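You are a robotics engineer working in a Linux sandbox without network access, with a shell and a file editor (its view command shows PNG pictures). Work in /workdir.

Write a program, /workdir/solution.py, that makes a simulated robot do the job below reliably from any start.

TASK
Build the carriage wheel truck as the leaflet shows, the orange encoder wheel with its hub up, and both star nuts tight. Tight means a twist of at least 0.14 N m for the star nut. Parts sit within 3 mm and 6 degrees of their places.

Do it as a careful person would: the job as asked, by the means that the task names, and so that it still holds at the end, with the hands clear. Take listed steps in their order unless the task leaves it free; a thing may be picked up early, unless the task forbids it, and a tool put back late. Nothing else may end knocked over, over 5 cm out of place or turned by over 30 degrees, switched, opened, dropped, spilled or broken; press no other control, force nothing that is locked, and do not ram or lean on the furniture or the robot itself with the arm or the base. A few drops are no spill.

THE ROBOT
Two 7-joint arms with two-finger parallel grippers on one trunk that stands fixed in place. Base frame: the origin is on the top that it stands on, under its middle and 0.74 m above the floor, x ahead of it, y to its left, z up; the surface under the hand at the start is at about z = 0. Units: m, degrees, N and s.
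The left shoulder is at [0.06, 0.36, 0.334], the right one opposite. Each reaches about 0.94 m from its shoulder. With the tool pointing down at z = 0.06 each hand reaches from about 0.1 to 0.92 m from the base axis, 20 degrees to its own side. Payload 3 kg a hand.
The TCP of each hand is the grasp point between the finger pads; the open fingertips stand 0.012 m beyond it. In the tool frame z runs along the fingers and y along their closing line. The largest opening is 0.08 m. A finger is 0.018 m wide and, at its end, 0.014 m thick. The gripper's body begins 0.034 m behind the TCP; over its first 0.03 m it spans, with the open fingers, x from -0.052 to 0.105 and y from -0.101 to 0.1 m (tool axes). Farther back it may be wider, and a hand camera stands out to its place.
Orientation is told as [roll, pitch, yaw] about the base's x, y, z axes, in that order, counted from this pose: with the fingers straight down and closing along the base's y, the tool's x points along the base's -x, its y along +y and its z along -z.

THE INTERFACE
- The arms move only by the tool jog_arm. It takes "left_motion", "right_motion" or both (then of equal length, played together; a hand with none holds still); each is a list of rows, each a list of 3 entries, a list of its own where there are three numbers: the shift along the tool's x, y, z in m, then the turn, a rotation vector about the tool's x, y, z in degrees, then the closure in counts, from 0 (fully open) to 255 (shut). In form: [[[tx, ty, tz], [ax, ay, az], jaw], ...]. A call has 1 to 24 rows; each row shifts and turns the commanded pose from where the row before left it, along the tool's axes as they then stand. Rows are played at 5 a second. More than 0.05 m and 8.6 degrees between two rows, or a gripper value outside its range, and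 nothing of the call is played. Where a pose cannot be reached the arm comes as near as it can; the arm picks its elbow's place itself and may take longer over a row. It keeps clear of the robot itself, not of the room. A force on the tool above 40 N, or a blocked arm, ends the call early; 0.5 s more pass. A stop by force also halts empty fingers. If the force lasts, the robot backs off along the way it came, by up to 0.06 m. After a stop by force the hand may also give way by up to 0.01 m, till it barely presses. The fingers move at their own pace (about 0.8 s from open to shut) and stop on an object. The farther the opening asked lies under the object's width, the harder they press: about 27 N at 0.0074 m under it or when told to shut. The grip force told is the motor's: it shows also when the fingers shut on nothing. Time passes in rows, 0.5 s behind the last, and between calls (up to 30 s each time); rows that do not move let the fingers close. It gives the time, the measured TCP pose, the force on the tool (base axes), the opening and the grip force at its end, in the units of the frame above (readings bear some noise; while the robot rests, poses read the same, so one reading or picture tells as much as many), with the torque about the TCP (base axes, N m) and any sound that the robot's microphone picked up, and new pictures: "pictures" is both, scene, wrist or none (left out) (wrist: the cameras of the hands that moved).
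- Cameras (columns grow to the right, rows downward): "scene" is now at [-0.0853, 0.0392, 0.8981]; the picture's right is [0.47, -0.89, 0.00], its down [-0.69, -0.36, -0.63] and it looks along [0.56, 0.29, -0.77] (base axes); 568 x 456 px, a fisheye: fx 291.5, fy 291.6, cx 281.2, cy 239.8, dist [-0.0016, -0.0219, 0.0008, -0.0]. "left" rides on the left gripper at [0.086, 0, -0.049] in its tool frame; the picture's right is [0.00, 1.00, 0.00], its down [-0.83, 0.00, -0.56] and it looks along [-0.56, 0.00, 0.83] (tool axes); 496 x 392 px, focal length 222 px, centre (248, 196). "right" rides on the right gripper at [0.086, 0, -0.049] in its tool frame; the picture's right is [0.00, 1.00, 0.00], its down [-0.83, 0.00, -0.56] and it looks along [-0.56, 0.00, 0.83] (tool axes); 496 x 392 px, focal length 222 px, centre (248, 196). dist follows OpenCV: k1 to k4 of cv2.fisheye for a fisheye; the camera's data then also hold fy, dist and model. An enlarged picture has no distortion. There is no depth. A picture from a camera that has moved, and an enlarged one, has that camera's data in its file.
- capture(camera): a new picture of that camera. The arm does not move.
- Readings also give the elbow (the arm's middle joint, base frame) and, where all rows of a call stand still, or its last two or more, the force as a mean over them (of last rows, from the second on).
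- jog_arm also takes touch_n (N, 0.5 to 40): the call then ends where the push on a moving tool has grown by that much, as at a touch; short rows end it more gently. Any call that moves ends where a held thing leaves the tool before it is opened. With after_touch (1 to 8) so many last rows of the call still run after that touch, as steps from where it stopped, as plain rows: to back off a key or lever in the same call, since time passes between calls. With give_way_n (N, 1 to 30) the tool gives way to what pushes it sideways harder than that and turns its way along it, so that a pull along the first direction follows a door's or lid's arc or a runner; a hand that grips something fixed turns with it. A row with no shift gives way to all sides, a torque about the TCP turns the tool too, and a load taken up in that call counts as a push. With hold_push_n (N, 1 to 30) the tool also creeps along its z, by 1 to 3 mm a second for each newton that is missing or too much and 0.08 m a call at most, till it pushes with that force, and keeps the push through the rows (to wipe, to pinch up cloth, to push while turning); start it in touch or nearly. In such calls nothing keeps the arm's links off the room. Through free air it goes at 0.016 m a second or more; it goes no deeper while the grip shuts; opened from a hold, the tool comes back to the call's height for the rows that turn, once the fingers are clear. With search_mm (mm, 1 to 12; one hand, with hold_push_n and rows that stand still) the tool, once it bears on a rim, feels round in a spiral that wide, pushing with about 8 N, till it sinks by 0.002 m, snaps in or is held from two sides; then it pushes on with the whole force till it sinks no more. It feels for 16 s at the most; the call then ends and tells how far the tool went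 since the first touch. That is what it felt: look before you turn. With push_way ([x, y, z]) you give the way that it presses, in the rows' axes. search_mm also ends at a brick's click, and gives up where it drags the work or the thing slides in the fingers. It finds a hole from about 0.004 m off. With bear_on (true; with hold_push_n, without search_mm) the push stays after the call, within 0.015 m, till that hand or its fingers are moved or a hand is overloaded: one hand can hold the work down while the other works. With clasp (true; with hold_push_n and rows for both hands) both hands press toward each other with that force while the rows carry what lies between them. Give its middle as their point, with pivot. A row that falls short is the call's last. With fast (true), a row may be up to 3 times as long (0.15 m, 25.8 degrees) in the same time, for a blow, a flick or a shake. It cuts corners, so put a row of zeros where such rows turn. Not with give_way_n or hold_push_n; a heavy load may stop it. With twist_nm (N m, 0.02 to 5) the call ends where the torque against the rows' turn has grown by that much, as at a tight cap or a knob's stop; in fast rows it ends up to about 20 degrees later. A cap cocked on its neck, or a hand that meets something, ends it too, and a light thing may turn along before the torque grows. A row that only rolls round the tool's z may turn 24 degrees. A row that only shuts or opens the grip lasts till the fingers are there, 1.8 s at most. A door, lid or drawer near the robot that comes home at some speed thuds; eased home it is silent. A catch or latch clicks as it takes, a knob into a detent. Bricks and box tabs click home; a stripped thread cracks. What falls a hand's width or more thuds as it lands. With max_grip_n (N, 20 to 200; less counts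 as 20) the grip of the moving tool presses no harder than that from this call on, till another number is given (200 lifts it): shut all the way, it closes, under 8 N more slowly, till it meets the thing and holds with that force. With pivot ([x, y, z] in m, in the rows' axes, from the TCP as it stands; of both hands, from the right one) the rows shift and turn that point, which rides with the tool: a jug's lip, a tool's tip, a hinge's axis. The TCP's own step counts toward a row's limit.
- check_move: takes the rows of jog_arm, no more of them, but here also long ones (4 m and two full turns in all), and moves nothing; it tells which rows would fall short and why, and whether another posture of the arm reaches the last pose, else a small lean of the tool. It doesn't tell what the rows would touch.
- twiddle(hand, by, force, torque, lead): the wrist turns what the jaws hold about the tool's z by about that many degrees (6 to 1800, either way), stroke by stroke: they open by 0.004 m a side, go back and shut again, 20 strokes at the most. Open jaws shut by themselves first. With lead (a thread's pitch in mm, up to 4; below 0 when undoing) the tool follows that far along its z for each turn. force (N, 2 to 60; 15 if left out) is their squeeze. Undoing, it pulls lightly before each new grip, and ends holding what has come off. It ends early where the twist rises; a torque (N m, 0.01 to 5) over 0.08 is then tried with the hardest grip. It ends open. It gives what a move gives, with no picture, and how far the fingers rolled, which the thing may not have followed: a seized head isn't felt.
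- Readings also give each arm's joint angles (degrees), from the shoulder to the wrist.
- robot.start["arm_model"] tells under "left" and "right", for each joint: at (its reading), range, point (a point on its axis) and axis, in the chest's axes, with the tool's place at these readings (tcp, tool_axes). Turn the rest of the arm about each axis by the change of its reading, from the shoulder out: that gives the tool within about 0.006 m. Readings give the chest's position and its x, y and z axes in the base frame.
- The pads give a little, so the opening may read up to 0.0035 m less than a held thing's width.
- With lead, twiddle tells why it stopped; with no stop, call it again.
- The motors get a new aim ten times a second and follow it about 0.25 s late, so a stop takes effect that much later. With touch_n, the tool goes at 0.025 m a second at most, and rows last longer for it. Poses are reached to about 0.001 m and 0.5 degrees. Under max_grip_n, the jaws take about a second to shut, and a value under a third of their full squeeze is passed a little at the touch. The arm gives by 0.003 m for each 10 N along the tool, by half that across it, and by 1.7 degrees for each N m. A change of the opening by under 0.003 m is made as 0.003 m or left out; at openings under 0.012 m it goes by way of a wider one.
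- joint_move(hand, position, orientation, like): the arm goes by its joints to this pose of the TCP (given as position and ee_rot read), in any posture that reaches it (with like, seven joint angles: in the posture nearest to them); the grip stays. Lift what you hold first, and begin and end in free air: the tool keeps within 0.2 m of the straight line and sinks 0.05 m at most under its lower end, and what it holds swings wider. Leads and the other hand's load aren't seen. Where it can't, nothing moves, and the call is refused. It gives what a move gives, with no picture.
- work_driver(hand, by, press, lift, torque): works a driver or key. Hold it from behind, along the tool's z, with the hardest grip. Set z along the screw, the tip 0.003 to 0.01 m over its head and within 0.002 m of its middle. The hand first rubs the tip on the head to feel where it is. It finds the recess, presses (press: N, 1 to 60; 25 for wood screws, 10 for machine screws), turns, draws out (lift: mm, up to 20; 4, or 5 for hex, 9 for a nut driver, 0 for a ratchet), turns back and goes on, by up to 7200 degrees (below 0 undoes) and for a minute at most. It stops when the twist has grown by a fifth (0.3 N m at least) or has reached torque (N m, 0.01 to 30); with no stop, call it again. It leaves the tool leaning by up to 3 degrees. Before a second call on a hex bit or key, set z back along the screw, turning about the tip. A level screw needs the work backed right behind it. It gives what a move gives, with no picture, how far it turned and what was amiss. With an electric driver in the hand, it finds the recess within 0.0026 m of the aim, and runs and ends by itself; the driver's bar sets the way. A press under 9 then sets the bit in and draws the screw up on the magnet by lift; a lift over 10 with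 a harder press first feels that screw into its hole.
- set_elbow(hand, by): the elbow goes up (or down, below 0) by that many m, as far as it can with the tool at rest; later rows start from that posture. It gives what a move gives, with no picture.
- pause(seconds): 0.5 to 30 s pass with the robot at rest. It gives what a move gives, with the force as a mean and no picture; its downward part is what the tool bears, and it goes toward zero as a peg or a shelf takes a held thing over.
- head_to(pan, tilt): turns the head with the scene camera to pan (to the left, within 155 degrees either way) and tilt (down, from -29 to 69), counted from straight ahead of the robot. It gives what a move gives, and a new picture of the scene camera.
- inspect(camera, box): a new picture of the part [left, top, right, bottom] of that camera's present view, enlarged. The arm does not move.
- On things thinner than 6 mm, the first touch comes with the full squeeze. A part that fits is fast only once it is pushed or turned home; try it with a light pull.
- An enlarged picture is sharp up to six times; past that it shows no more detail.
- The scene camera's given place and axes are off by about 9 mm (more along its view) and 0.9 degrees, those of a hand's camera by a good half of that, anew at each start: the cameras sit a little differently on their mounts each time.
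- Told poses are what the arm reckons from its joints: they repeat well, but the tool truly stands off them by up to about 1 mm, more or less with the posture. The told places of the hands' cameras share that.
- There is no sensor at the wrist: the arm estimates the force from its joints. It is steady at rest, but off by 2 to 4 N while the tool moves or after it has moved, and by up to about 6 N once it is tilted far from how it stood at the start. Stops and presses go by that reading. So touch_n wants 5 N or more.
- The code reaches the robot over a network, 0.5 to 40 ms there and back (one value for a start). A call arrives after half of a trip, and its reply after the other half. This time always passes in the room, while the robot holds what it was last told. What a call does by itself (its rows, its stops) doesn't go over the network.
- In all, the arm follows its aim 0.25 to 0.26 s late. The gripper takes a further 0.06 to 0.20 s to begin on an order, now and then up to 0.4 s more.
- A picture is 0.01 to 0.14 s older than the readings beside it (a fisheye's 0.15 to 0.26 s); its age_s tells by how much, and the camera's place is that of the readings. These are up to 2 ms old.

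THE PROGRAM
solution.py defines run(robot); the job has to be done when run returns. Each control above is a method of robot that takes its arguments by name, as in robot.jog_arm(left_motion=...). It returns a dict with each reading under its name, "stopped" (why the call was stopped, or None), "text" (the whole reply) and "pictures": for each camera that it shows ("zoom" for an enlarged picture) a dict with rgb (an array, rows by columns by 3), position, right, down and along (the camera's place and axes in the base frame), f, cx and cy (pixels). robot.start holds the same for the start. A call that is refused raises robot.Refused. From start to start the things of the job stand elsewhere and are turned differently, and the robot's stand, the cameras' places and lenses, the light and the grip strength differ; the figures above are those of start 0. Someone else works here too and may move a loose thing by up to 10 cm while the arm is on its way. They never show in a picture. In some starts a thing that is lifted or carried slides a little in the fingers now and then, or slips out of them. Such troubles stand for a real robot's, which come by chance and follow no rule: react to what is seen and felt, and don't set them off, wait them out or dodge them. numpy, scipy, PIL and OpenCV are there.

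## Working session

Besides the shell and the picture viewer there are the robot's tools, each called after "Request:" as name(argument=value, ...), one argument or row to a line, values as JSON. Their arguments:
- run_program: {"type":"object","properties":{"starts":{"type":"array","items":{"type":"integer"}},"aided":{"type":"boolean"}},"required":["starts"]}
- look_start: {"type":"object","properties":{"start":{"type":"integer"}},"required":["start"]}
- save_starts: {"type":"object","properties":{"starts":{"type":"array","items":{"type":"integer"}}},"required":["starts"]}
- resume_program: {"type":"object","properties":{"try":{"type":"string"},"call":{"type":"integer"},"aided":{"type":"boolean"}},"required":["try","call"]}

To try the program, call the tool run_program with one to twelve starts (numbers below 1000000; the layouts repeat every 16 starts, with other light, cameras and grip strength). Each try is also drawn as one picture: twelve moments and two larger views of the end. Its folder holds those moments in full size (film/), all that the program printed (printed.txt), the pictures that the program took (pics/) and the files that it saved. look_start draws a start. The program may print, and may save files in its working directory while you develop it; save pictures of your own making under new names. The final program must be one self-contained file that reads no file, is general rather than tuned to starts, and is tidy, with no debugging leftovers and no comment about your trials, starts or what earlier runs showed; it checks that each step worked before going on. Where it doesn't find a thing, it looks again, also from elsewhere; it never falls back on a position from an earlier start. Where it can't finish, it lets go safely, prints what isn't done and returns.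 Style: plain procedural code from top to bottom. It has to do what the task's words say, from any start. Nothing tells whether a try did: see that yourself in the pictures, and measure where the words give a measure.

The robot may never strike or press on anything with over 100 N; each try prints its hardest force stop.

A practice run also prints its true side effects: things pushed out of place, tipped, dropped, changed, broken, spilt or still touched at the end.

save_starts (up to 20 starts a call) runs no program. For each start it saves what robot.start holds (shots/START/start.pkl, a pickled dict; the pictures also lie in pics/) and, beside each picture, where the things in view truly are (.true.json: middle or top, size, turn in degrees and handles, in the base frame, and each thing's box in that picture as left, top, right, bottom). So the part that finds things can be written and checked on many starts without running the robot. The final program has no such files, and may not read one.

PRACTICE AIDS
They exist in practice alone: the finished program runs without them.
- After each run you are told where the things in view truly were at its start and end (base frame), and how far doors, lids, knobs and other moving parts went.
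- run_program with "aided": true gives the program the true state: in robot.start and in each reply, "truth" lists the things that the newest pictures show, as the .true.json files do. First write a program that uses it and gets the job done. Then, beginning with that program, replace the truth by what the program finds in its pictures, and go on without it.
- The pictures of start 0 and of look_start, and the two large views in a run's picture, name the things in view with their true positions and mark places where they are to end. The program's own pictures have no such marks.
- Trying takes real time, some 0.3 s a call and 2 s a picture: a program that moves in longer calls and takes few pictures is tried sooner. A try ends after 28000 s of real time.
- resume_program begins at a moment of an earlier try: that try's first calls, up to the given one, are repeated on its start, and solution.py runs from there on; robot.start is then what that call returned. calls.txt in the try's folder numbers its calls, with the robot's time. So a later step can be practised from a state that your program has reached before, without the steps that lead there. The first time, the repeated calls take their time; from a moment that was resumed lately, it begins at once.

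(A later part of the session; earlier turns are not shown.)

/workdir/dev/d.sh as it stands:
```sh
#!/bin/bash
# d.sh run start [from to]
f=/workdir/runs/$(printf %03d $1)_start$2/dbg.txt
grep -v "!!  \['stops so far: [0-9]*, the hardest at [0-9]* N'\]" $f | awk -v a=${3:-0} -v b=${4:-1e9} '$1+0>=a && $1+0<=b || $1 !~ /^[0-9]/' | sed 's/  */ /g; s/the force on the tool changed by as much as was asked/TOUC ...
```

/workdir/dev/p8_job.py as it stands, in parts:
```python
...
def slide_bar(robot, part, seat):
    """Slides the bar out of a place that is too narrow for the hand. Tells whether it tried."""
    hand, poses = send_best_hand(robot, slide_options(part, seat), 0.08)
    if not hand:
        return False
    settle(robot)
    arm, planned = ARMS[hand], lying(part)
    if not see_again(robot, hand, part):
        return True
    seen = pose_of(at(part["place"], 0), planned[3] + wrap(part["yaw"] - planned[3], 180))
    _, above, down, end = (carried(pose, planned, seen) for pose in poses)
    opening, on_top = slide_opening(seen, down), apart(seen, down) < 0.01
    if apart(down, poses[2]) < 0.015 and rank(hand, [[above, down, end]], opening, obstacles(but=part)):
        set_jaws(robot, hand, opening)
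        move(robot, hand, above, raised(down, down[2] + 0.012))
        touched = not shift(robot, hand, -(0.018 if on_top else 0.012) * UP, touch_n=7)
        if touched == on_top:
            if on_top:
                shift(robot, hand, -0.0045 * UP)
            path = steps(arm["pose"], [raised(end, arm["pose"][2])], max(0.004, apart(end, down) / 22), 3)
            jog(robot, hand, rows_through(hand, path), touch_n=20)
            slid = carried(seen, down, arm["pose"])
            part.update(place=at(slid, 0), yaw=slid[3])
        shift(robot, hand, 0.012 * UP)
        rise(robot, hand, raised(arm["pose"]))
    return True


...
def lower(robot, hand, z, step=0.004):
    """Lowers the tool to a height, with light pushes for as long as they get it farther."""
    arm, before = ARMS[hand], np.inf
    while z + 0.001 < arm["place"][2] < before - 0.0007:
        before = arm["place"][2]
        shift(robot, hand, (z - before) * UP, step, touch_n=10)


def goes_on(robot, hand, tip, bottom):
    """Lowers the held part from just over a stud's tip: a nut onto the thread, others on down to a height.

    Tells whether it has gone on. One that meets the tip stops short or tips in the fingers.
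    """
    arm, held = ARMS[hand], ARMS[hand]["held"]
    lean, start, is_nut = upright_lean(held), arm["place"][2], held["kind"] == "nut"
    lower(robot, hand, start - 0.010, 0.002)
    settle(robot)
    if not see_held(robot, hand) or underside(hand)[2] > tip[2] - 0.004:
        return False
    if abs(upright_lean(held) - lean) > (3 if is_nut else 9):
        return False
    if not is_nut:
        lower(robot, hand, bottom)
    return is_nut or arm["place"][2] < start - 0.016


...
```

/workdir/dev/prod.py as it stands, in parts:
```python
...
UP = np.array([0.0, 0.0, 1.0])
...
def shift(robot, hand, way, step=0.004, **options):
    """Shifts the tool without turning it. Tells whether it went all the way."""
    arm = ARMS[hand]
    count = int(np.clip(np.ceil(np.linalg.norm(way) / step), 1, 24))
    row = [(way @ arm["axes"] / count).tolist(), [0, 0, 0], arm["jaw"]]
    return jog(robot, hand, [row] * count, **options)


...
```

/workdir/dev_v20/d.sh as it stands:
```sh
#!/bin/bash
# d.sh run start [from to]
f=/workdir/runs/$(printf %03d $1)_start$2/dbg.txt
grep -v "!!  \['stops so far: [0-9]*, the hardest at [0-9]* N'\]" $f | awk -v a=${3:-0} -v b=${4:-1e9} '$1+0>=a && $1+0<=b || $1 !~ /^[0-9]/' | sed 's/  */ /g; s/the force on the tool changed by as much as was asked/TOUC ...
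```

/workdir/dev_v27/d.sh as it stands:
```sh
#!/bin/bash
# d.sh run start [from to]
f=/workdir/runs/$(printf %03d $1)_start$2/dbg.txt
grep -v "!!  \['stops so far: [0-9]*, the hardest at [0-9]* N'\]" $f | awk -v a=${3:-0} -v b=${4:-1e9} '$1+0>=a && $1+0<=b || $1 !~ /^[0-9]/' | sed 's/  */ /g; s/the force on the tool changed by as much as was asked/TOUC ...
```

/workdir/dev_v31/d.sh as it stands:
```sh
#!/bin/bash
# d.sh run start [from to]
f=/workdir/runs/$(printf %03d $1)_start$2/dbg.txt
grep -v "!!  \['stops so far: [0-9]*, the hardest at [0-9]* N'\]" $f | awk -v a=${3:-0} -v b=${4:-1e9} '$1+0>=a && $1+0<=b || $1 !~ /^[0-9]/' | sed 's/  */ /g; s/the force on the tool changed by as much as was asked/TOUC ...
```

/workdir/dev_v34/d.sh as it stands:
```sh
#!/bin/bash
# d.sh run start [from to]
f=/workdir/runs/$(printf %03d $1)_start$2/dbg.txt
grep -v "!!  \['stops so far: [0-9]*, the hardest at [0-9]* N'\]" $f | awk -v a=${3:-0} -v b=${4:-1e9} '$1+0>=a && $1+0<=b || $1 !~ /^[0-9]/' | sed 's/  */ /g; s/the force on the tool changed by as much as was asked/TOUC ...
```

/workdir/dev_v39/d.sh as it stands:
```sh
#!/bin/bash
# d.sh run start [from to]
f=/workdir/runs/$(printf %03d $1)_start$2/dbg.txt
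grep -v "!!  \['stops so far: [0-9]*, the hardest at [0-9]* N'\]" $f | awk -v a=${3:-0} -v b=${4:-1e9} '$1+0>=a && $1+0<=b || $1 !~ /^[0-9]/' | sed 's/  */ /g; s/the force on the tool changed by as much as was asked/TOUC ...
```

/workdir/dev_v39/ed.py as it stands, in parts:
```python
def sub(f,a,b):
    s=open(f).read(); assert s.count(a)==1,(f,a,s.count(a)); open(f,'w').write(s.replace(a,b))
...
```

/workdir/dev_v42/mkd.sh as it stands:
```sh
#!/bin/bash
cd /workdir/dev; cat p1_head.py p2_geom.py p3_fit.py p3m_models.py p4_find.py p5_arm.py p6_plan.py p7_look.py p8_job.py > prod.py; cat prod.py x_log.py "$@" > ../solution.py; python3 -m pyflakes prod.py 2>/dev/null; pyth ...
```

Request:
run_program(
  starts=[153,142,151,140,157,158,159,161,162,163,164,169],
)

```text
start 153: the program ran to its end; ended at 1147 s after 950 calls; force stops 0; side effects: none; picture: runs/056_start153/film.png
truly, at the start (base frame, m): truck plate middle [0.293, -0.056, 0.038], turned -87.0 degrees; grooved wheel middle [0.4, -0.189, 0.009], turned 63.0 degrees; brass spacer middle [0.358, -0.303, 0.005], turned -142.0 degrees; grooved wheel middle [0.279, -0.496, 0.009], turned 156.0 degrees; encoder wheel middle [0.322, -0.231, 0.013], turned -11.0 degrees; keeper bar middle [0.423, -0.035, 0.005], turned -81.0 degrees; star nut middle [0.331, 0.298, 0.008], turned 11.0 degrees; star nut middle [0.298, -0.325, 0.008], turned 99.0 degrees; leaflet middle [0.614, -0.065, 0.133], turned -75.0 degrees
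truly, at the end (base frame, m): truck plate middle [0.29, -0.057, 0.038], turned -89.0 degrees; grooved wheel middle [0.291, -0.137, 0.033], turned 107.0 degrees; grooved wheel middle [0.288, 0.022, 0.033], turned -129.0 degrees; keeper bar middle [0.29, -0.058, 0.057], turned -89.0 degrees; star nut middle [0.292, -0.137, 0.071], turned -16.0 degrees; star nut middle [0.289, 0.023, 0.071], turned 114.0 degrees; eyelet bar middle [0.42, 0.85, 0.014], turned -96.0 degrees
37 Trouble: the spacer is no longer there.
1147 The truck is built and both star nuts are tight.
real 1201 cpu 64 pics 166 checks 81 calls 950 elbow 0.40

start 142: the program ran to its end; ended at 955 s after 805 calls; force stops 0; side effects: none; picture: runs/056_start142/film.png
truly, at the start (base frame, m): truck plate middle [0.201, 0.013, 0.038], turned 18.0 degrees; grooved wheel middle [0.362, 0.205, 0.009], turned -164.0 degrees; brass spacer middle [0.438, 0.007, 0.005], turned -97.0 degrees; grooved wheel middle [0.124, -0.146, 0.009], turned 127.0 degrees; encoder wheel middle [0.22, -0.125, 0.013], turned 105.0 degrees; keeper bar middle [0.315, -0.219, 0.005], turned -114.0 degrees; star nut middle [0.3, 0.382, 0.008], turned 114.0 degrees; star nut middle [0.462, -0.194, 0.008], turned 175.0 degrees; leaflet middle [0.639, 0.105, 0.133], turned -96.0 degrees
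truly, at the end (base frame, m): truck plate middle [0.201, 0.014, 0.038], turned 18.0 degrees; grooved wheel middle [0.125, -0.01, 0.033], turned 69.0 degrees; grooved wheel middle [0.277, 0.039, 0.033], turned 166.0 degrees; encoder wheel middle [0.201, 0.014, 0.039], turned 121.0 degrees; keeper bar middle [0.201, 0.015, 0.057], turned -162.0 degrees; star nut middle [0.277, 0.039, 0.071], turned -53.0 degrees; star nut middle [0.125, -0.01, 0.071], turned 103.0 degrees
955 The truck is built and both star nuts are tight.
real 1048 cpu 52 pics 150 checks 63 calls 805 elbow 0.44

start 151: the program ran to its end; ended at 1084 s after 928 calls; force stops 1, the hardest at 40 N; side effects: none; picture: runs/056_start151/film.png
truly, at the start (base frame, m): truck plate middle [0.267, 0.057, 0.038], turned -88.0 degrees; grooved wheel middle [0.405, 0.44, 0.009], turned 46.0 degrees; grooved wheel middle [0.169, -0.041, 0.009], turned -80.0 degrees; encoder wheel middle [0.305, -0.339, 0.013], turned 39.0 degrees; keeper bar middle [0.374, 0.037, 0.005], turned 73.0 degrees; star nut middle [0.406, 0.19, 0.008], turned -80.0 degrees; star nut middle [0.445, -0.21, 0.008], turned 177.0 degrees; leaflet middle [0.568, 0.163, 0.133], turned -95.0 degrees
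truly, at the end (base frame, m): truck plate middle [0.266, 0.056, 0.038], turned -88.0 degrees; grooved wheel middle [0.264, 0.136, 0.033], turned -5.0 degrees; grooved wheel middle [0.269, -0.024, 0.033], turned -139.0 degrees; encoder wheel middle [0.266, 0.056, 0.039], turned 55.0 degrees; keeper bar middle [0.266, 0.056, 0.057], turned 92.0 degrees; star nut middle [0.269, -0.024, 0.071], turned -159.0 degrees; star nut middle [0.263, 0.136, 0.071], turned -137.0 degrees
39 Trouble: the spacer is no longer there.
1084 The truck is built and both star nuts are tight.
real 1112 cpu 69 pics 161 checks 77 calls 928 elbow 0.38

start 140: the program ran to its end; ended at 1063 s after 921 calls; force stops 0; side effects: none; picture: runs/056_start140/film.png
truly, at the start (base frame, m): truck plate middle [0.339, 0.179, 0.038], turned -90.0 degrees; grooved wheel middle [0.321, -0.02, 0.009], turned -20.0 degrees; grooved wheel middle [0.373, -0.174, 0.009], turned 130.0 degrees; encoder wheel middle [0.265, -0.296, 0.013], turned 74.0 degrees; keeper bar middle [0.464, 0.173, 0.005], turned -94.0 degrees; star nut middle [0.382, 0.381, 0.008], turned -13.0 degrees; star nut middle [0.194, -0.137, 0.008], turned 176.0 degrees; leaflet middle [0.645, 0.145, 0.133], turned -92.0 degrees
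truly, at the end (base frame, m): truck plate middle [0.338, 0.179, 0.038], turned -90.0 degrees; grooved wheel middle [0.337, 0.1, 0.033], turned -24.0 degrees; grooved wheel middle [0.339, 0.259, 0.033], turned 169.0 degrees; keeper bar middle [0.338, 0.178, 0.057], turned -90.0 degrees; star nut middle [0.337, 0.099, 0.071], turned -61.0 degrees; star nut middle [0.339, 0.259, 0.071], turned -173.0 degrees
1063 The truck is built and both star nuts are tight.
real 1074 cpu 56 pics 157 checks 89 calls 921 elbow 0.40

start 157: the program ran to its end; ended at 1017 s after 874 calls; force stops 0; side effects: none; picture: runs/056_start157/film.png
truly, at the start (base frame, m): truck plate middle [0.27, -0.023, 0.038], turned -88.0 degrees; grooved wheel middle [0.387, 0.122, 0.009], turned -180.0 degrees; brass spacer middle [0.428, -0.195, 0.005], turned -180.0 degrees; grooved wheel middle [0.154, 0.019, 0.009], turned -131.0 degrees; encoder wheel middle [0.398, -0.259, 0.013], turned -172.0 degrees; keeper bar middle [0.412, -0.064, 0.005], turned -77.0 degrees; star nut middle [0.307, 0.352, 0.008], turned 7.0 degrees; star nut middle [0.357, -0.42, 0.008], turned 146.0 degrees; leaflet middle [0.64, -0.038, 0.133], turned -90.0 degrees
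truly, at the end (base frame, m): truck plate middle [0.268, -0.023, 0.038], turned -88.0 degrees; grooved wheel middle [0.27, -0.104, 0.033], turned -119.0 degrees; brass spacer middle [0.271, -0.103, 0.047], turned 133.0 degrees; grooved wheel middle [0.266, 0.057, 0.033], turned -83.0 degrees; encoder wheel middle [0.268, -0.023, 0.039], turned -131.0 degrees; keeper bar middle [0.268, -0.023, 0.057], turned -89.0 degrees; star nut middle [0.266, 0.057, 0.071], turned -9.0 degrees; star nut middle [0.27, -0.103, 0.071], turned -138.0 degrees
114 Trouble: the wheel is no longer there.
1017 The truck is built and both star nuts are tight.
real 1022 cpu 47 pics 156 checks 71 calls 874 elbow 0.38

start 158: the program ran to its end; ended at 1043 s after 901 calls; force stops 0; side effects: none; picture: runs/056_start158/film.png
truly, at the start (base frame, m): truck plate middle [0.201, 0.013, 0.038], turned 18.0 degrees; grooved wheel middle [0.362, 0.205, 0.009], turned -164.0 degrees; brass spacer middle [0.408, 0.065, 0.005], turned 58.0 degrees; brass spacer middle [0.438, 0.007, 0.005], turned -97.0 degrees; grooved wheel middle [0.124, -0.146, 0.009], turned 127.0 degrees; encoder wheel middle [0.22, -0.125, 0.013], turned 105.0 degrees; keeper bar middle [0.315, -0.219, 0.005], turned -114.0 degrees; star nut middle [0.3, 0.382, 0.008], turned 114.0 degrees; star nut middle [0.462, -0.194, 0.008], turned 175.0 degrees; leaflet middle [0.639, 0.105, 0.133], turned -96.0 degrees
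truly, at the end (base frame, m): truck plate middle [0.201, 0.014, 0.038], turned 18.0 degrees; grooved wheel middle [0.124, -0.01, 0.033], turned 69.0 degrees; grooved wheel middle [0.276, 0.039, 0.033], turned 169.0 degrees; keeper bar middle [0.2, 0.015, 0.057], turned -162.0 degrees; star nut middle [0.277, 0.038, 0.071], turned -54.0 degrees; star nut middle [0.125, -0.01, 0.071], turned 103.0 degrees
1043 The truck is built and both star nuts are tight.
real 1108 cpu 51 pics 157 checks 71 calls 901 elbow 0.44

start 159: the program ran to its end; ended at 1021 s after 859 calls; force stops 0; side effects: none; picture: runs/056_start159/film.png
truly, at the start (base frame, m): truck plate middle [0.295, 0.163, 0.038], turned -86.0 degrees; brass spacer middle [0.389, 0.278, 0.005], turned 10.0 degrees; grooved wheel middle [0.128, 0.076, 0.009], turned 109.0 degrees; brass spacer middle [0.429, -0.047, 0.005], turned -101.0 degrees; grooved wheel middle [0.421, -0.241, 0.009], turned -76.0 degrees; encoder wheel middle [0.283, -0.084, 0.013], turned 116.0 degrees; keeper bar middle [0.403, 0.089, 0.005], turned -104.0 degrees; star nut middle [0.395, 0.345, 0.008], turned -48.0 degrees; star nut middle [0.124, -0.094, 0.008], turned 54.0 degrees; leaflet middle [0.609, 0.081, 0.133], turned -94.0 degrees
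truly, at the end (base frame, m): truck plate middle [0.295, 0.163, 0.038], turned -87.0 degrees; grooved wheel middle [0.29, 0.244, 0.033], turned 127.0 degrees; grooved wheel middle [0.3, 0.083, 0.033], turned -19.0 degrees; encoder wheel middle [0.295, 0.164, 0.039], turned 129.0 degrees; keeper bar middle [0.294, 0.163, 0.057], turned -87.0 degrees; star nut middle [0.299, 0.083, 0.071], turned -109.0 degrees; star nut middle [0.29, 0.243, 0.071], turned 12.0 degrees
134 Trouble: the wheel is no longer there.
1021 The truck is built and both star nuts are tight.
real 1056 cpu 60 pics 162 checks 72 calls 859 elbow 0.44

start 161: the program ran to its end; ended at 1027 s after 872 calls; force stops 0; side effects: none; picture: runs/056_start161/film.png
truly, at the start (base frame, m): truck plate middle [0.259, -0.104, 0.038], turned 47.0 degrees; grooved wheel middle [0.168, 0.067, 0.009], turned -2.0 degrees; brass spacer middle [0.456, -0.137, 0.005], turned 37.0 degrees; grooved wheel middle [0.352, -0.293, 0.009], turned 151.0 degrees; encoder wheel middle [0.301, -0.412, 0.013], turned -66.0 degrees; keeper bar middle [0.441, 0.01, 0.005], turned -101.0 degrees; star nut middle [0.352, 0.18, 0.008], turned 168.0 degrees; star nut middle [0.25, -0.334, 0.008], turned -177.0 degrees; leaflet middle [0.647, -0.066, 0.133], turned -89.0 degrees
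truly, at the end (base frame, m): truck plate middle [0.258, -0.103, 0.038], turned 47.0 degrees; grooved wheel middle [0.204, -0.162, 0.033], turned -8.0 degrees; grooved wheel middle [0.313, -0.044, 0.033], turned 161.0 degrees; encoder wheel middle [0.259, -0.103, 0.039], turned 14.0 degrees; keeper bar middle [0.259, -0.103, 0.057], turned -133.0 degrees; star nut middle [0.204, -0.162, 0.071], turned 95.0 degrees; star nut middle [0.312, -0.044, 0.071], turned 64.0 degrees; eyelet bar middle [0.42, 0.85, 0.014], turned -96.0 degrees
337 Trouble: the arm fell short.
1027 The truck is built and both star nuts are tight.
real 1057 cpu 57 pics 155 checks 94 calls 872 elbow 0.35

start 162: the program ran to its end; ended at 1191 s after 1059 calls; force stops 0; side effects: none; picture: runs/056_start162/film.png
truly, at the start (base frame, m): truck plate middle [0.281, 0.006, 0.038], turned -91.0 degrees; grooved wheel middle [0.188, 0.142, 0.009], turned 169.0 degrees; brass spacer middle [0.46, 0.106, 0.005], turned -50.0 degrees; grooved wheel middle [0.115, 0.038, 0.009], turned 149.0 degrees; encoder wheel middle [0.491, -0.345, 0.013], turned -157.0 degrees; keeper bar middle [0.373, -0.078, 0.005], turned 97.0 degrees; star nut middle [0.148, 0.209, 0.008], turned -163.0 degrees; star nut middle [0.264, -0.334, 0.008], turned -170.0 degrees; leaflet middle [0.626, 0.059, 0.133], turned -87.0 degrees
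truly, at the end (base frame, m): truck plate middle [0.28, 0.006, 0.038], turned -91.0 degrees; grooved wheel middle [0.278, -0.073, 0.033], turned 132.0 degrees; grooved wheel middle [0.281, 0.086, 0.033], turned -171.0 degrees; encoder wheel middle [0.28, 0.006, 0.039], turned 161.0 degrees; keeper bar middle [0.28, 0.006, 0.057], turned 89.0 degrees; star nut middle [0.279, -0.074, 0.071], turned 159.0 degrees; star nut middle [0.281, 0.086, 0.071], turned 108.0 degrees
349 Trouble: the encoder has slipped out of the fingers.
492 Trouble: the bar has slipped out of the fingers.
879 Trouble: the arm fell short.
1191 The truck is built and both star nuts are tight.
real 1186 cpu 74 pics 178 checks 121 calls 1059 elbow 0.40

start 163: the program ran to its end; ended at 1194 s after 1081 calls; force stops 0; side effects: none; picture: runs/056_start163/film.png
truly, at the start (base frame, m): truck plate middle [0.175, 0.137, 0.038], turned -50.0 degrees; brass spacer middle [0.433, 0.075, 0.005], turned -69.0 degrees; grooved wheel middle [0.464, 0.422, 0.009], turned -115.0 degrees; brass spacer middle [0.423, 0.006, 0.005], turned -118.0 degrees; brass spacer middle [0.499, -0.016, 0.005], turned -173.0 degrees; grooved wheel middle [0.369, -0.143, 0.009], turned 156.0 degrees; encoder wheel middle [0.147, -0.185, 0.013], turned -91.0 degrees; keeper bar middle [0.438, 0.257, 0.005], turned -69.0 degrees; star nut middle [0.329, 0.126, 0.008], turned -162.0 degrees; star nut middle [0.23, -0.092, 0.008], turned 50.0 degrees; leaflet middle [0.646, 0.099, 0.133], turned -93.0 degrees
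truly, at the end (base frame, m): truck plate middle [0.174, 0.136, 0.038], turned -50.0 degrees; grooved wheel middle [0.123, 0.197, 0.033], turned 167.0 degrees; brass spacer middle [0.122, 0.198, 0.047], turned -111.0 degrees; grooved wheel middle [0.225, 0.074, 0.033], turned -172.0 degrees; encoder wheel middle [0.173, 0.136, 0.039], turned -169.0 degrees; keeper bar middle [0.173, 0.136, 0.057], turned -50.0 degrees; star nut middle [0.122, 0.197, 0.071], turned 13.0 degrees; star nut middle [0.225, 0.074, 0.071], turned 92.0 degrees
106 Trouble: the stud is out of reach with this grip.
1194 The truck is built and both star nuts are tight.
real 1253 cpu 51 pics 183 checks 116 calls 1081 elbow 0.43

start 164: the program ran to its end; ended at 1092 s after 949 calls; force stops 0; side effects: none; picture: runs/056_start164/film.png
truly, at the start (base frame, m): truck plate middle [0.294, 0.107, 0.038], turned -92.0 degrees; grooved wheel middle [0.428, 0.263, 0.009], turned -57.0 degrees; grooved wheel middle [0.233, -0.112, 0.009], turned -14.0 degrees; encoder wheel middle [0.021, -0.228, 0.013], turned -81.0 degrees; keeper bar middle [0.342, -0.217, 0.005], turned -99.0 degrees; star nut middle [0.086, 0.138, 0.008], turned -134.0 degrees; star nut middle [0.139, -0.042, 0.008], turned -69.0 degrees; leaflet middle [0.555, -0.04, 0.133], turned -94.0 degrees
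truly, at the end (base frame, m): truck plate middle [0.294, 0.107, 0.038], turned -92.0 degrees; grooved wheel middle [0.292, 0.026, 0.033], turned -97.0 degrees; brass spacer middle [0.292, 0.027, 0.047], turned 112.0 degrees; grooved wheel middle [0.297, 0.187, 0.033], turned -8.0 degrees; keeper bar middle [0.293, 0.106, 0.057], turned -92.0 degrees; star nut middle [0.297, 0.187, 0.071], turned -152.0 degrees; star nut middle [0.291, 0.027, 0.071], turned -116.0 degrees
286 Trouble: the spacer is no longer there.
502 Trouble: the arm fell short.
1092 The truck is built and both star nuts are tight.
real 1087 cpu 56 pics 163 checks 104 calls 949 elbow 0.40

start 169: the program ran to its end; ended at 1137 s after 973 calls; force stops 1, the hardest at 53 N; side effects: none; picture: runs/056_start169/film.png
truly, at the start (base frame, m): truck plate middle [0.293, -0.056, 0.038], turned -87.0 degrees; grooved wheel middle [0.4, -0.189, 0.009], turned 63.0 degrees; brass spacer middle [0.358, -0.303, 0.005], turned -142.0 degrees; grooved wheel middle [0.279, -0.496, 0.009], turned 156.0 degrees; encoder wheel middle [0.322, -0.231, 0.013], turned -11.0 degrees; keeper bar middle [0.423, -0.035, 0.005], turned -81.0 degrees; star nut middle [0.331, 0.298, 0.008], turned 11.0 degrees; star nut middle [0.298, -0.325, 0.008], turned 99.0 degrees; leaflet middle [0.614, -0.065, 0.133], turned -75.0 degrees
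truly, at the end (base frame, m): truck plate middle [0.29, -0.057, 0.038], turned -89.0 degrees; grooved wheel middle [0.291, -0.137, 0.033], turned 106.0 degrees; grooved wheel middle [0.288, 0.023, 0.033], turned -129.0 degrees; keeper bar middle [0.289, -0.057, 0.057], turned -89.0 degrees; star nut middle [0.292, -0.137, 0.071], turned -9.0 degrees; star nut middle [0.288, 0.023, 0.071], turned 114.0 degrees; eyelet bar middle [0.42, 0.85, 0.014], turned -96.0 degrees
1137 The truck is built and both star nuts are tight.
real 1168 cpu 59 pics 161 checks 74 calls 973 elbow 0.42
```

```bash
cd /workdir/dev; for s in 151 169; do echo == $s; W=280 ./d.sh 56 $s | grep -B8 -A5 "passed its limit"; done; for s in 161 162 164; do echo == $s;  W=300 ./d.sh 56 $s | grep -B6 -A3 "fell short"; done; W=300 ./d.sh 56 163 60 125
```

```text
== 151
 409.9 #432 seat encoder 0.63 v85 sh 0.86
 409.9 #432 fill ('bar', 0)
 409.9 #432 pick ('bar', 0)
 409.9 #432 look_about
 409.9 #432 slide_bar ('bar', '') ('bar', 0)
 418.7 #435 goto left [349.3 -101.7 23.9 y-2.0 l15.0] of 64 checks 49 elbows [[25, 36, 60], [1, -34, 66]]
 419.7 #437 stock 86 nut(403,186)2.5 bar(371,36)2.8
 419.7 #438 part True bar [373.93 37.07 -0.12] 73.4 v87 sh 1.00
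 424.7 #442 !! ['row 5 (left hand): the force on the tool passed its limit at 40 N (the readings are from after the stop); the commanded pose is now the measured one'] [('[373.6 37.1 23.9 y-17.0 l14.9]', 0.0794, [0.0, 1.0, 1.0])]
 428.9 #444 !! ['row 11 (left hand): TOUCH'] [('[365.3 -22.1 24.0 y-10.2 l15.0]', 0.0796, [0.7, -0.5, -0.3])]
 431.1 #447 slid to [365.3 -22.1 0. ] 79.79999999999997
 431.1 #447 look_about
 431.1 #447 slide_bar ('bar', '') ('bar', 0)
 436.8 #450 goto left [368.5 -4.4 15.9 y-10.2 l15.0] of 68 checks 51 elbows [[26, 32, 59], [1, -34, 66]]
== 169
 510.3 #538 put_on right ('nut', -1)
 510.3 #538 thread_on right ('nut', -1)
 513.4 #540 goto right [296.8 -136.2 81.8 y88.4 l-0.2] of 21 checks 57 elbows [[-3, 38, 65], [14, -42, 64]]
 514.4 #542 held True [-0.24 0.01 16.16] lean -0.1 skew -40.69 w 0.0305 v103 sh 0.93
 516.2 #545 held True [-0.17 0.01 16.11] lean -0.1 skew -40.35 w 0.0305 v104 sh 0.91
 516.2 #546 stays True [ 0.37 -0.16 0.41] v105 sh 0.40
 523.3 #554 aim [-0.19 -0.1 -0.71]
 525.0 #555 !! ['row 5 (right hand): TOUCH'] [('[295.6 -136.9 86.5 y88.4 l-0.4]', 0.0305, [-3.7, 2.5, -1.2])]
 525.9 #556 !! ['row 1 (right hand): the force on the tool passed its limit at 53 N (the readings are from after the stop); the commanded pose is now the measured one'] [('[295.5 -136.5 85.7 y88.4 l-0.4]', 0.0305, [-2.3, 1.8, 1.4])]
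 525.9 #556 lowered [295.5 -136.5 85.7 y88.4 l-0.4] to 84.8
 526.9 #558 held True [-0.17 0.04 15.68] lean -0.3 skew -38.49 w 0.0305 v106 sh 0.88
 526.9 #558 let_go right
 528.9 #561 tighten ('nut', -1)
 534.1 #564 goto right [339.4 -56.7 135.0 y2.5 l0.0] of 58 checks 59 elbows [[-3, 38, 65], [12, -30, 65]]
== 161
 332.1 #342 plate right [ 259.67 -104.82 0.73] 47.29 v69 sh 0.65 0.65
 332.1 #343 seat spacer -0.04 v70 sh 0.86
 332.1 #343 fill ('encoder', 0)
 332.1 #343 pick ('encoder', 0)
 332.1 #343 look_about
 337.1 #346 !! ["right hand out of reach, approached as far as the arm can: row 14 (row 14: the arm would meet the robot's body; short by 0.006 m and 2.0 degrees)"] [('[295.7 -322.7 124.2 y35.8 l11.3]', 0.0261, [-0.2, 1.5, 0.7])]
 337.1 #346 >>> Trouble: the arm fell short.
 337.1 #346 recover
 338.1 #348 fill ('encoder', 0)
 338.1 #348 pick ('encoder', 0)
== 162
 852.6 #788 fill ('nut', 1)
 852.6 #788 pick ('nut', 1)
 852.6 #788 look_about
 866.1 #795 goto left [336.5 3.7 135.0 y-1.5 l0.0] of 60 checks 83 elbows [[-6, 14, 54], [1, -34, 66]]
 867.1 #797 plate left [280.83 5.28 0.81] 88.66 v144 sh 0.74 0.74
 878.8 #826 !! ['left hand out of reach, approached as far as the arm can: row 12 (row 12: the arm would meet the other arm; short by 0.018 m and 1.0 degrees)'] [('[270.5 -304.9 117.9 y-221.5 l-0.1]', 0.0439, [-1.5, 0.1, -0.3])]
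 878.8 #826 >>> Trouble: the arm fell short.
 878.8 #826 recover
 879.8 #828 fill ('nut', 1)
 879.8 #828 pick ('nut', 1)
== 164
 493.3 #534 pick ('nut', -1)
 493.3 #534 look_about
 498.3 #537 goto left [144.0 -41.6 17.0 y-63.2 l0.0] of 37 checks 82 elbows [[5, 26, 64], [-2, -36, 65]]
 499.3 #539 stock 100 nut(140,-40)3.0
 499.3 #540 part True nut [138.95 -42.21 -0.1 ] 21.0 v101 sh 0.92
 502.5 #542 !! ["left hand out of reach, approached as far as the arm can: row 1 (row 1: the arm would meet the robot's body; short by 0.024 m and 0.0 degrees)"] [('[138.5 -42.3 76.2 y-63.1 l0.2]', 0.0438, [-1.0, -1.4, 1.2])]
 502.5 #542 >>> Trouble: the arm fell short.
 502.5 #542 recover
 504.4 #546 fill ('nut', -1)
 504.4 #546 pick ('nut', -1)
 63.9 #66 aim [ 0.25 0.14 -0.13]
 65.4 #67 lowered [225.9 75.2 82.9 y-89.8 l-0.3] to 82.6
 66.4 #69 held True [ 0.41 0.04 13.95] lean 0.0 skew -0.00 w 0.0165 v12 sh 1.00
 68.7 #70 lowered [226.1 75.0 47.2 y-89.8 l-0.3] to 47.0
 68.7 #70 let_go left
 72.5 #75 goto left [123.8 90.9 135.0 y-139.7 l15.0] of 41 checks 7 elbows [[-1, 37, 65], [-4, -39, 65]]
 73.5 #77 plate left [174.22 136.56 -0.06] 130.25 v13 sh 0.87 0.88
 73.5 #78 seat spacer -0.17 v14 sh 0.89
 73.5 #78 fill ('spacer', 1)
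 73.5 #78 pick ('spacer', 1)
 73.5 #78 look_about
 88.4 #87 calibrated right [-0.15 -2. -3.18] [ 0.39 -0.2 0.25] v17 sh 
 92.9 #90 goto right [213.3 172.2 135.0 y40.2 l0.0] of 58 checks 9 elbows [[-1, 36, 65], [15, -20, 61]]
 93.9 #92 plate right [174.86 137.04 0.07] 129.93 v18 sh 0.93 0.93
 95.9 #94 goto right [422.3 9.3 14.0 y45.5 l0.0] of 77 checks 10 elbows [[-1, 36, 65], [19, -26, 62]]
 96.9 #96 stock 19 nut(331,120)3.0 spa(496,-18)3.5 spa(422,4)3.2
 96.9 #97 part True spacer [424.13 5.57 -0.59] 0.8 v20 sh 0.97
 100.0 #101 part True spacer [424.1 5.46 -0.35] 0.8 v21 sh 0.97
 100.0 #101 aim [-0.1 0.14 -0.05]
 104.5 #105 held True [ 0.51 -0.04 13.48] lean 0.1 skew -0.00 w 0.0161 v22 sh 1.00
 106.2 #108 put_on right ('spacer', 1)
 106.2 #108 thread_on right ('spacer', 1)
 106.2 #129 goto right None of 21 checks 32 elbows [[-1, 36, 65], [19, -26, 62]]
 106.2 #129 >>> Trouble: the stud is out of reach with this grip.
 106.2 #129 recover
 107.7 #131 put_down right
 109.3 #133 goto right [330.0 -29.5 13.5 y80.7 l0.1] of 21 checks 34 elbows [[-1, 36, 65], [14, -29, 64]]
 112.3 #135 !! ['row 7 (right hand): TOUCH'] [('[330.0 -29.9 13.3 y80.8 l0.2]', 0.0161, [1.4, -1.0, 1.1])]
 112.3 #135 let_go right
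 114.4 #138 fill ('spacer', 1)
 114.4 #138 pick ('spacer', 1)
 114.4 #138 look_about
 119.3 #141 goto right [214.1 172.5 135.0 y39.9 l0.0] of 58 checks 36 elbows [[-1, 36, 65], [15, -20, 60]]
 120.3 #143 plate right [174.8 136.94 0.04] 129.94 v23 sh 0.94 0.94
 122.2 #145 goto right [330.0 -30.0 15.9 y80.7 l15.0] of 84 checks 37 elbows [[-1, 36, 65], [16, -27, 63]]
 123.2 #147 stock 24 whe(370,-149)3.7 nut(236,-91)2.2 spa(330,-31)2.9
 123.2 #148 part True spacer [329.62 -30.06 -0.04] -2.0 v25 sh 0.96
```

```bash
cd /workdir/runs; grep -l "passed its limit" 0[345]*/dbg.txt | while read f; do grep -B2 "passed its limit" $f | sed 's/  */ /g; s/(the readings are from after the stop); the commanded pose is now the measured one//; s/the force on the tool changed by as much as was asked/TOUCH/; s/the force on the tool passed its limit/LIMIT/' | cut -c1-170 | sed "s|^|${f%/*} |"; done | tail -90
```

```text
031_start51  146.8 #159 stays True [0.9 0.1 0.12] v27 sh 0.81
031_start51  155.6 #169 aim [-0.02 -0.04 -0.02]
031_start51  156.8 #170 !! ['stopped in row 3 (left hand): LIMIT at 50 N '] [('[224.2 80.3 86.3 y-89.4 l-27.8]', 0.0161, [1.2, -1.6, 1.9])]
031_start56  895.1 #1055 held True [ 4.03 -0.04 10.39] lean -3.6 skew -0.09 w 0.0257 v176 sh 0.41
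031_start56  909.1 #1071 aim [ 0.28 -0.14 -0.05]
031_start56  910.1 #1072 !! ['stopped in row 3 (right hand): LIMIT at 40 N '] [('[302.0 103.0 86.8 y90.1 l-3.5]', 0.0257, [-0.3, -0.6, -2.1])]
031_start56 --
031_start56  952.4 #1125 held True [ 4.2 -0.05 10.37] lean -3.6 skew -0.08 w 0.0257 v185 sh 0.42
031_start56  966.4 #1141 aim [ 0.22 -0.54 -0.45]
031_start56  967.3 #1142 !! ['stopped in row 3 (right hand): LIMIT at 40 N '] [('[299.9 106.0 86.7 y90.0 l-3.6]', 0.0257, [-2.2, -0.7, -3.6])]
040_start101  397.8 #422 part True bar [397.13 9.81 -0.06] 103.2 v84 sh 1.00
040_start101  401.0 #424 !! ['stopped in row 4 (right hand): TOUCH'] [('[397.4 10.2 22.1 y13.1 l-0.1]', 0.0602, [-1.2, -1.3, 3.1])]
040_start101  403.1 #425 !! ['stopped in row 8 (right hand): LIMIT at 40 N '] [('[388.1 21.2 22.1 y32.2 l-0.1]', 0.0602, [-0.1, -1.8, 0.5])]
040_start103  365.4 #387 stock 83 nut(405,186)2.6 bar(374,35)2.8
040_start103  365.4 #388 part True bar [374.12 36.5 0.53] 73.3 v84 sh 0.99
040_start103  369.5 #391 !! ['stopped in row 3 (left hand): LIMIT at 47 N '] [('[373.5 27.8 14.2 y-15.9 l15.0]', 0.06, [0.1, -1.2, -0.9])]
054_start151  394.1 #413 part True bar [372.79 36.58 -0.08] 73.2 v89 sh 1.00
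054_start151  398.8 #417 !! ['stopped in row 5 (right hand): TOUCH'] [('[373.3 37.6 23.7 y-16.8 l14.9]', 0.0796, [-1.2, 0.1, 0.9])]
054_start151  400.6 #419 !! ['stopped in row 2 (right hand): LIMIT at 40 N '] [('[373.8 37.1 23.6 y-16.5 l14.6]', 0.0796, [0.7, -0.9, 2.2])]
056_start151  419.7 #437 stock 86 nut(403,186)2.5 bar(371,36)2.8
056_start151  419.7 #438 part True bar [373.93 37.07 -0.12] 73.4 v87 sh 1.00
056_start151  424.7 #442 !! ['stopped in row 5 (left hand): LIMIT at 40 N '] [('[373.6 37.1 23.9 y-17.0 l14.9]', 0.0794, [0.0, 1.0, 1.0])]
056_start169  523.3 #554 aim [-0.19 -0.1 -0.71]
056_start169  525.0 #555 !! ['stopped in row 5 (right hand): TOUCH'] [('[295.6 -136.9 86.5 y88.4 l-0.4]', 0.0305, [-3.7, 2.5, -1.2])]
056_start169  525.9 #556 !! ['stopped in row 1 (right hand): LIMIT at 53 N '] [('[295.5 -136.5 85.7 y88.4 l-0.4]', 0.0305, [-2.3, 1.8, 1.4])]
```

```bash
cd /workdir/dev; cat > e62.py <<'E'
from ed import *
sub('p8_job.py','''        touched = not shift(robot, hand, -(0.018 if on_top else 0.012) * UP, touch_n=7)
''','''        touched = not shift(robot, hand, -(0.018 if on_top else 0.012) * UP, 0.001, touch_n=7)
''')
sub('p8_job.py','shift(robot, hand, -0.0045 * UP)','shift(robot, hand, -0.005 * UP, 0.001)')
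sub('p8_job.py','lower(robot, hand, start - 0.010, 0.002)','lower(robot, hand, start - 0.010, 0.001)')
E
PYTHONPATH=. python3 e62.py; ./mkd.sh
```

```text
1905 prod.py
```

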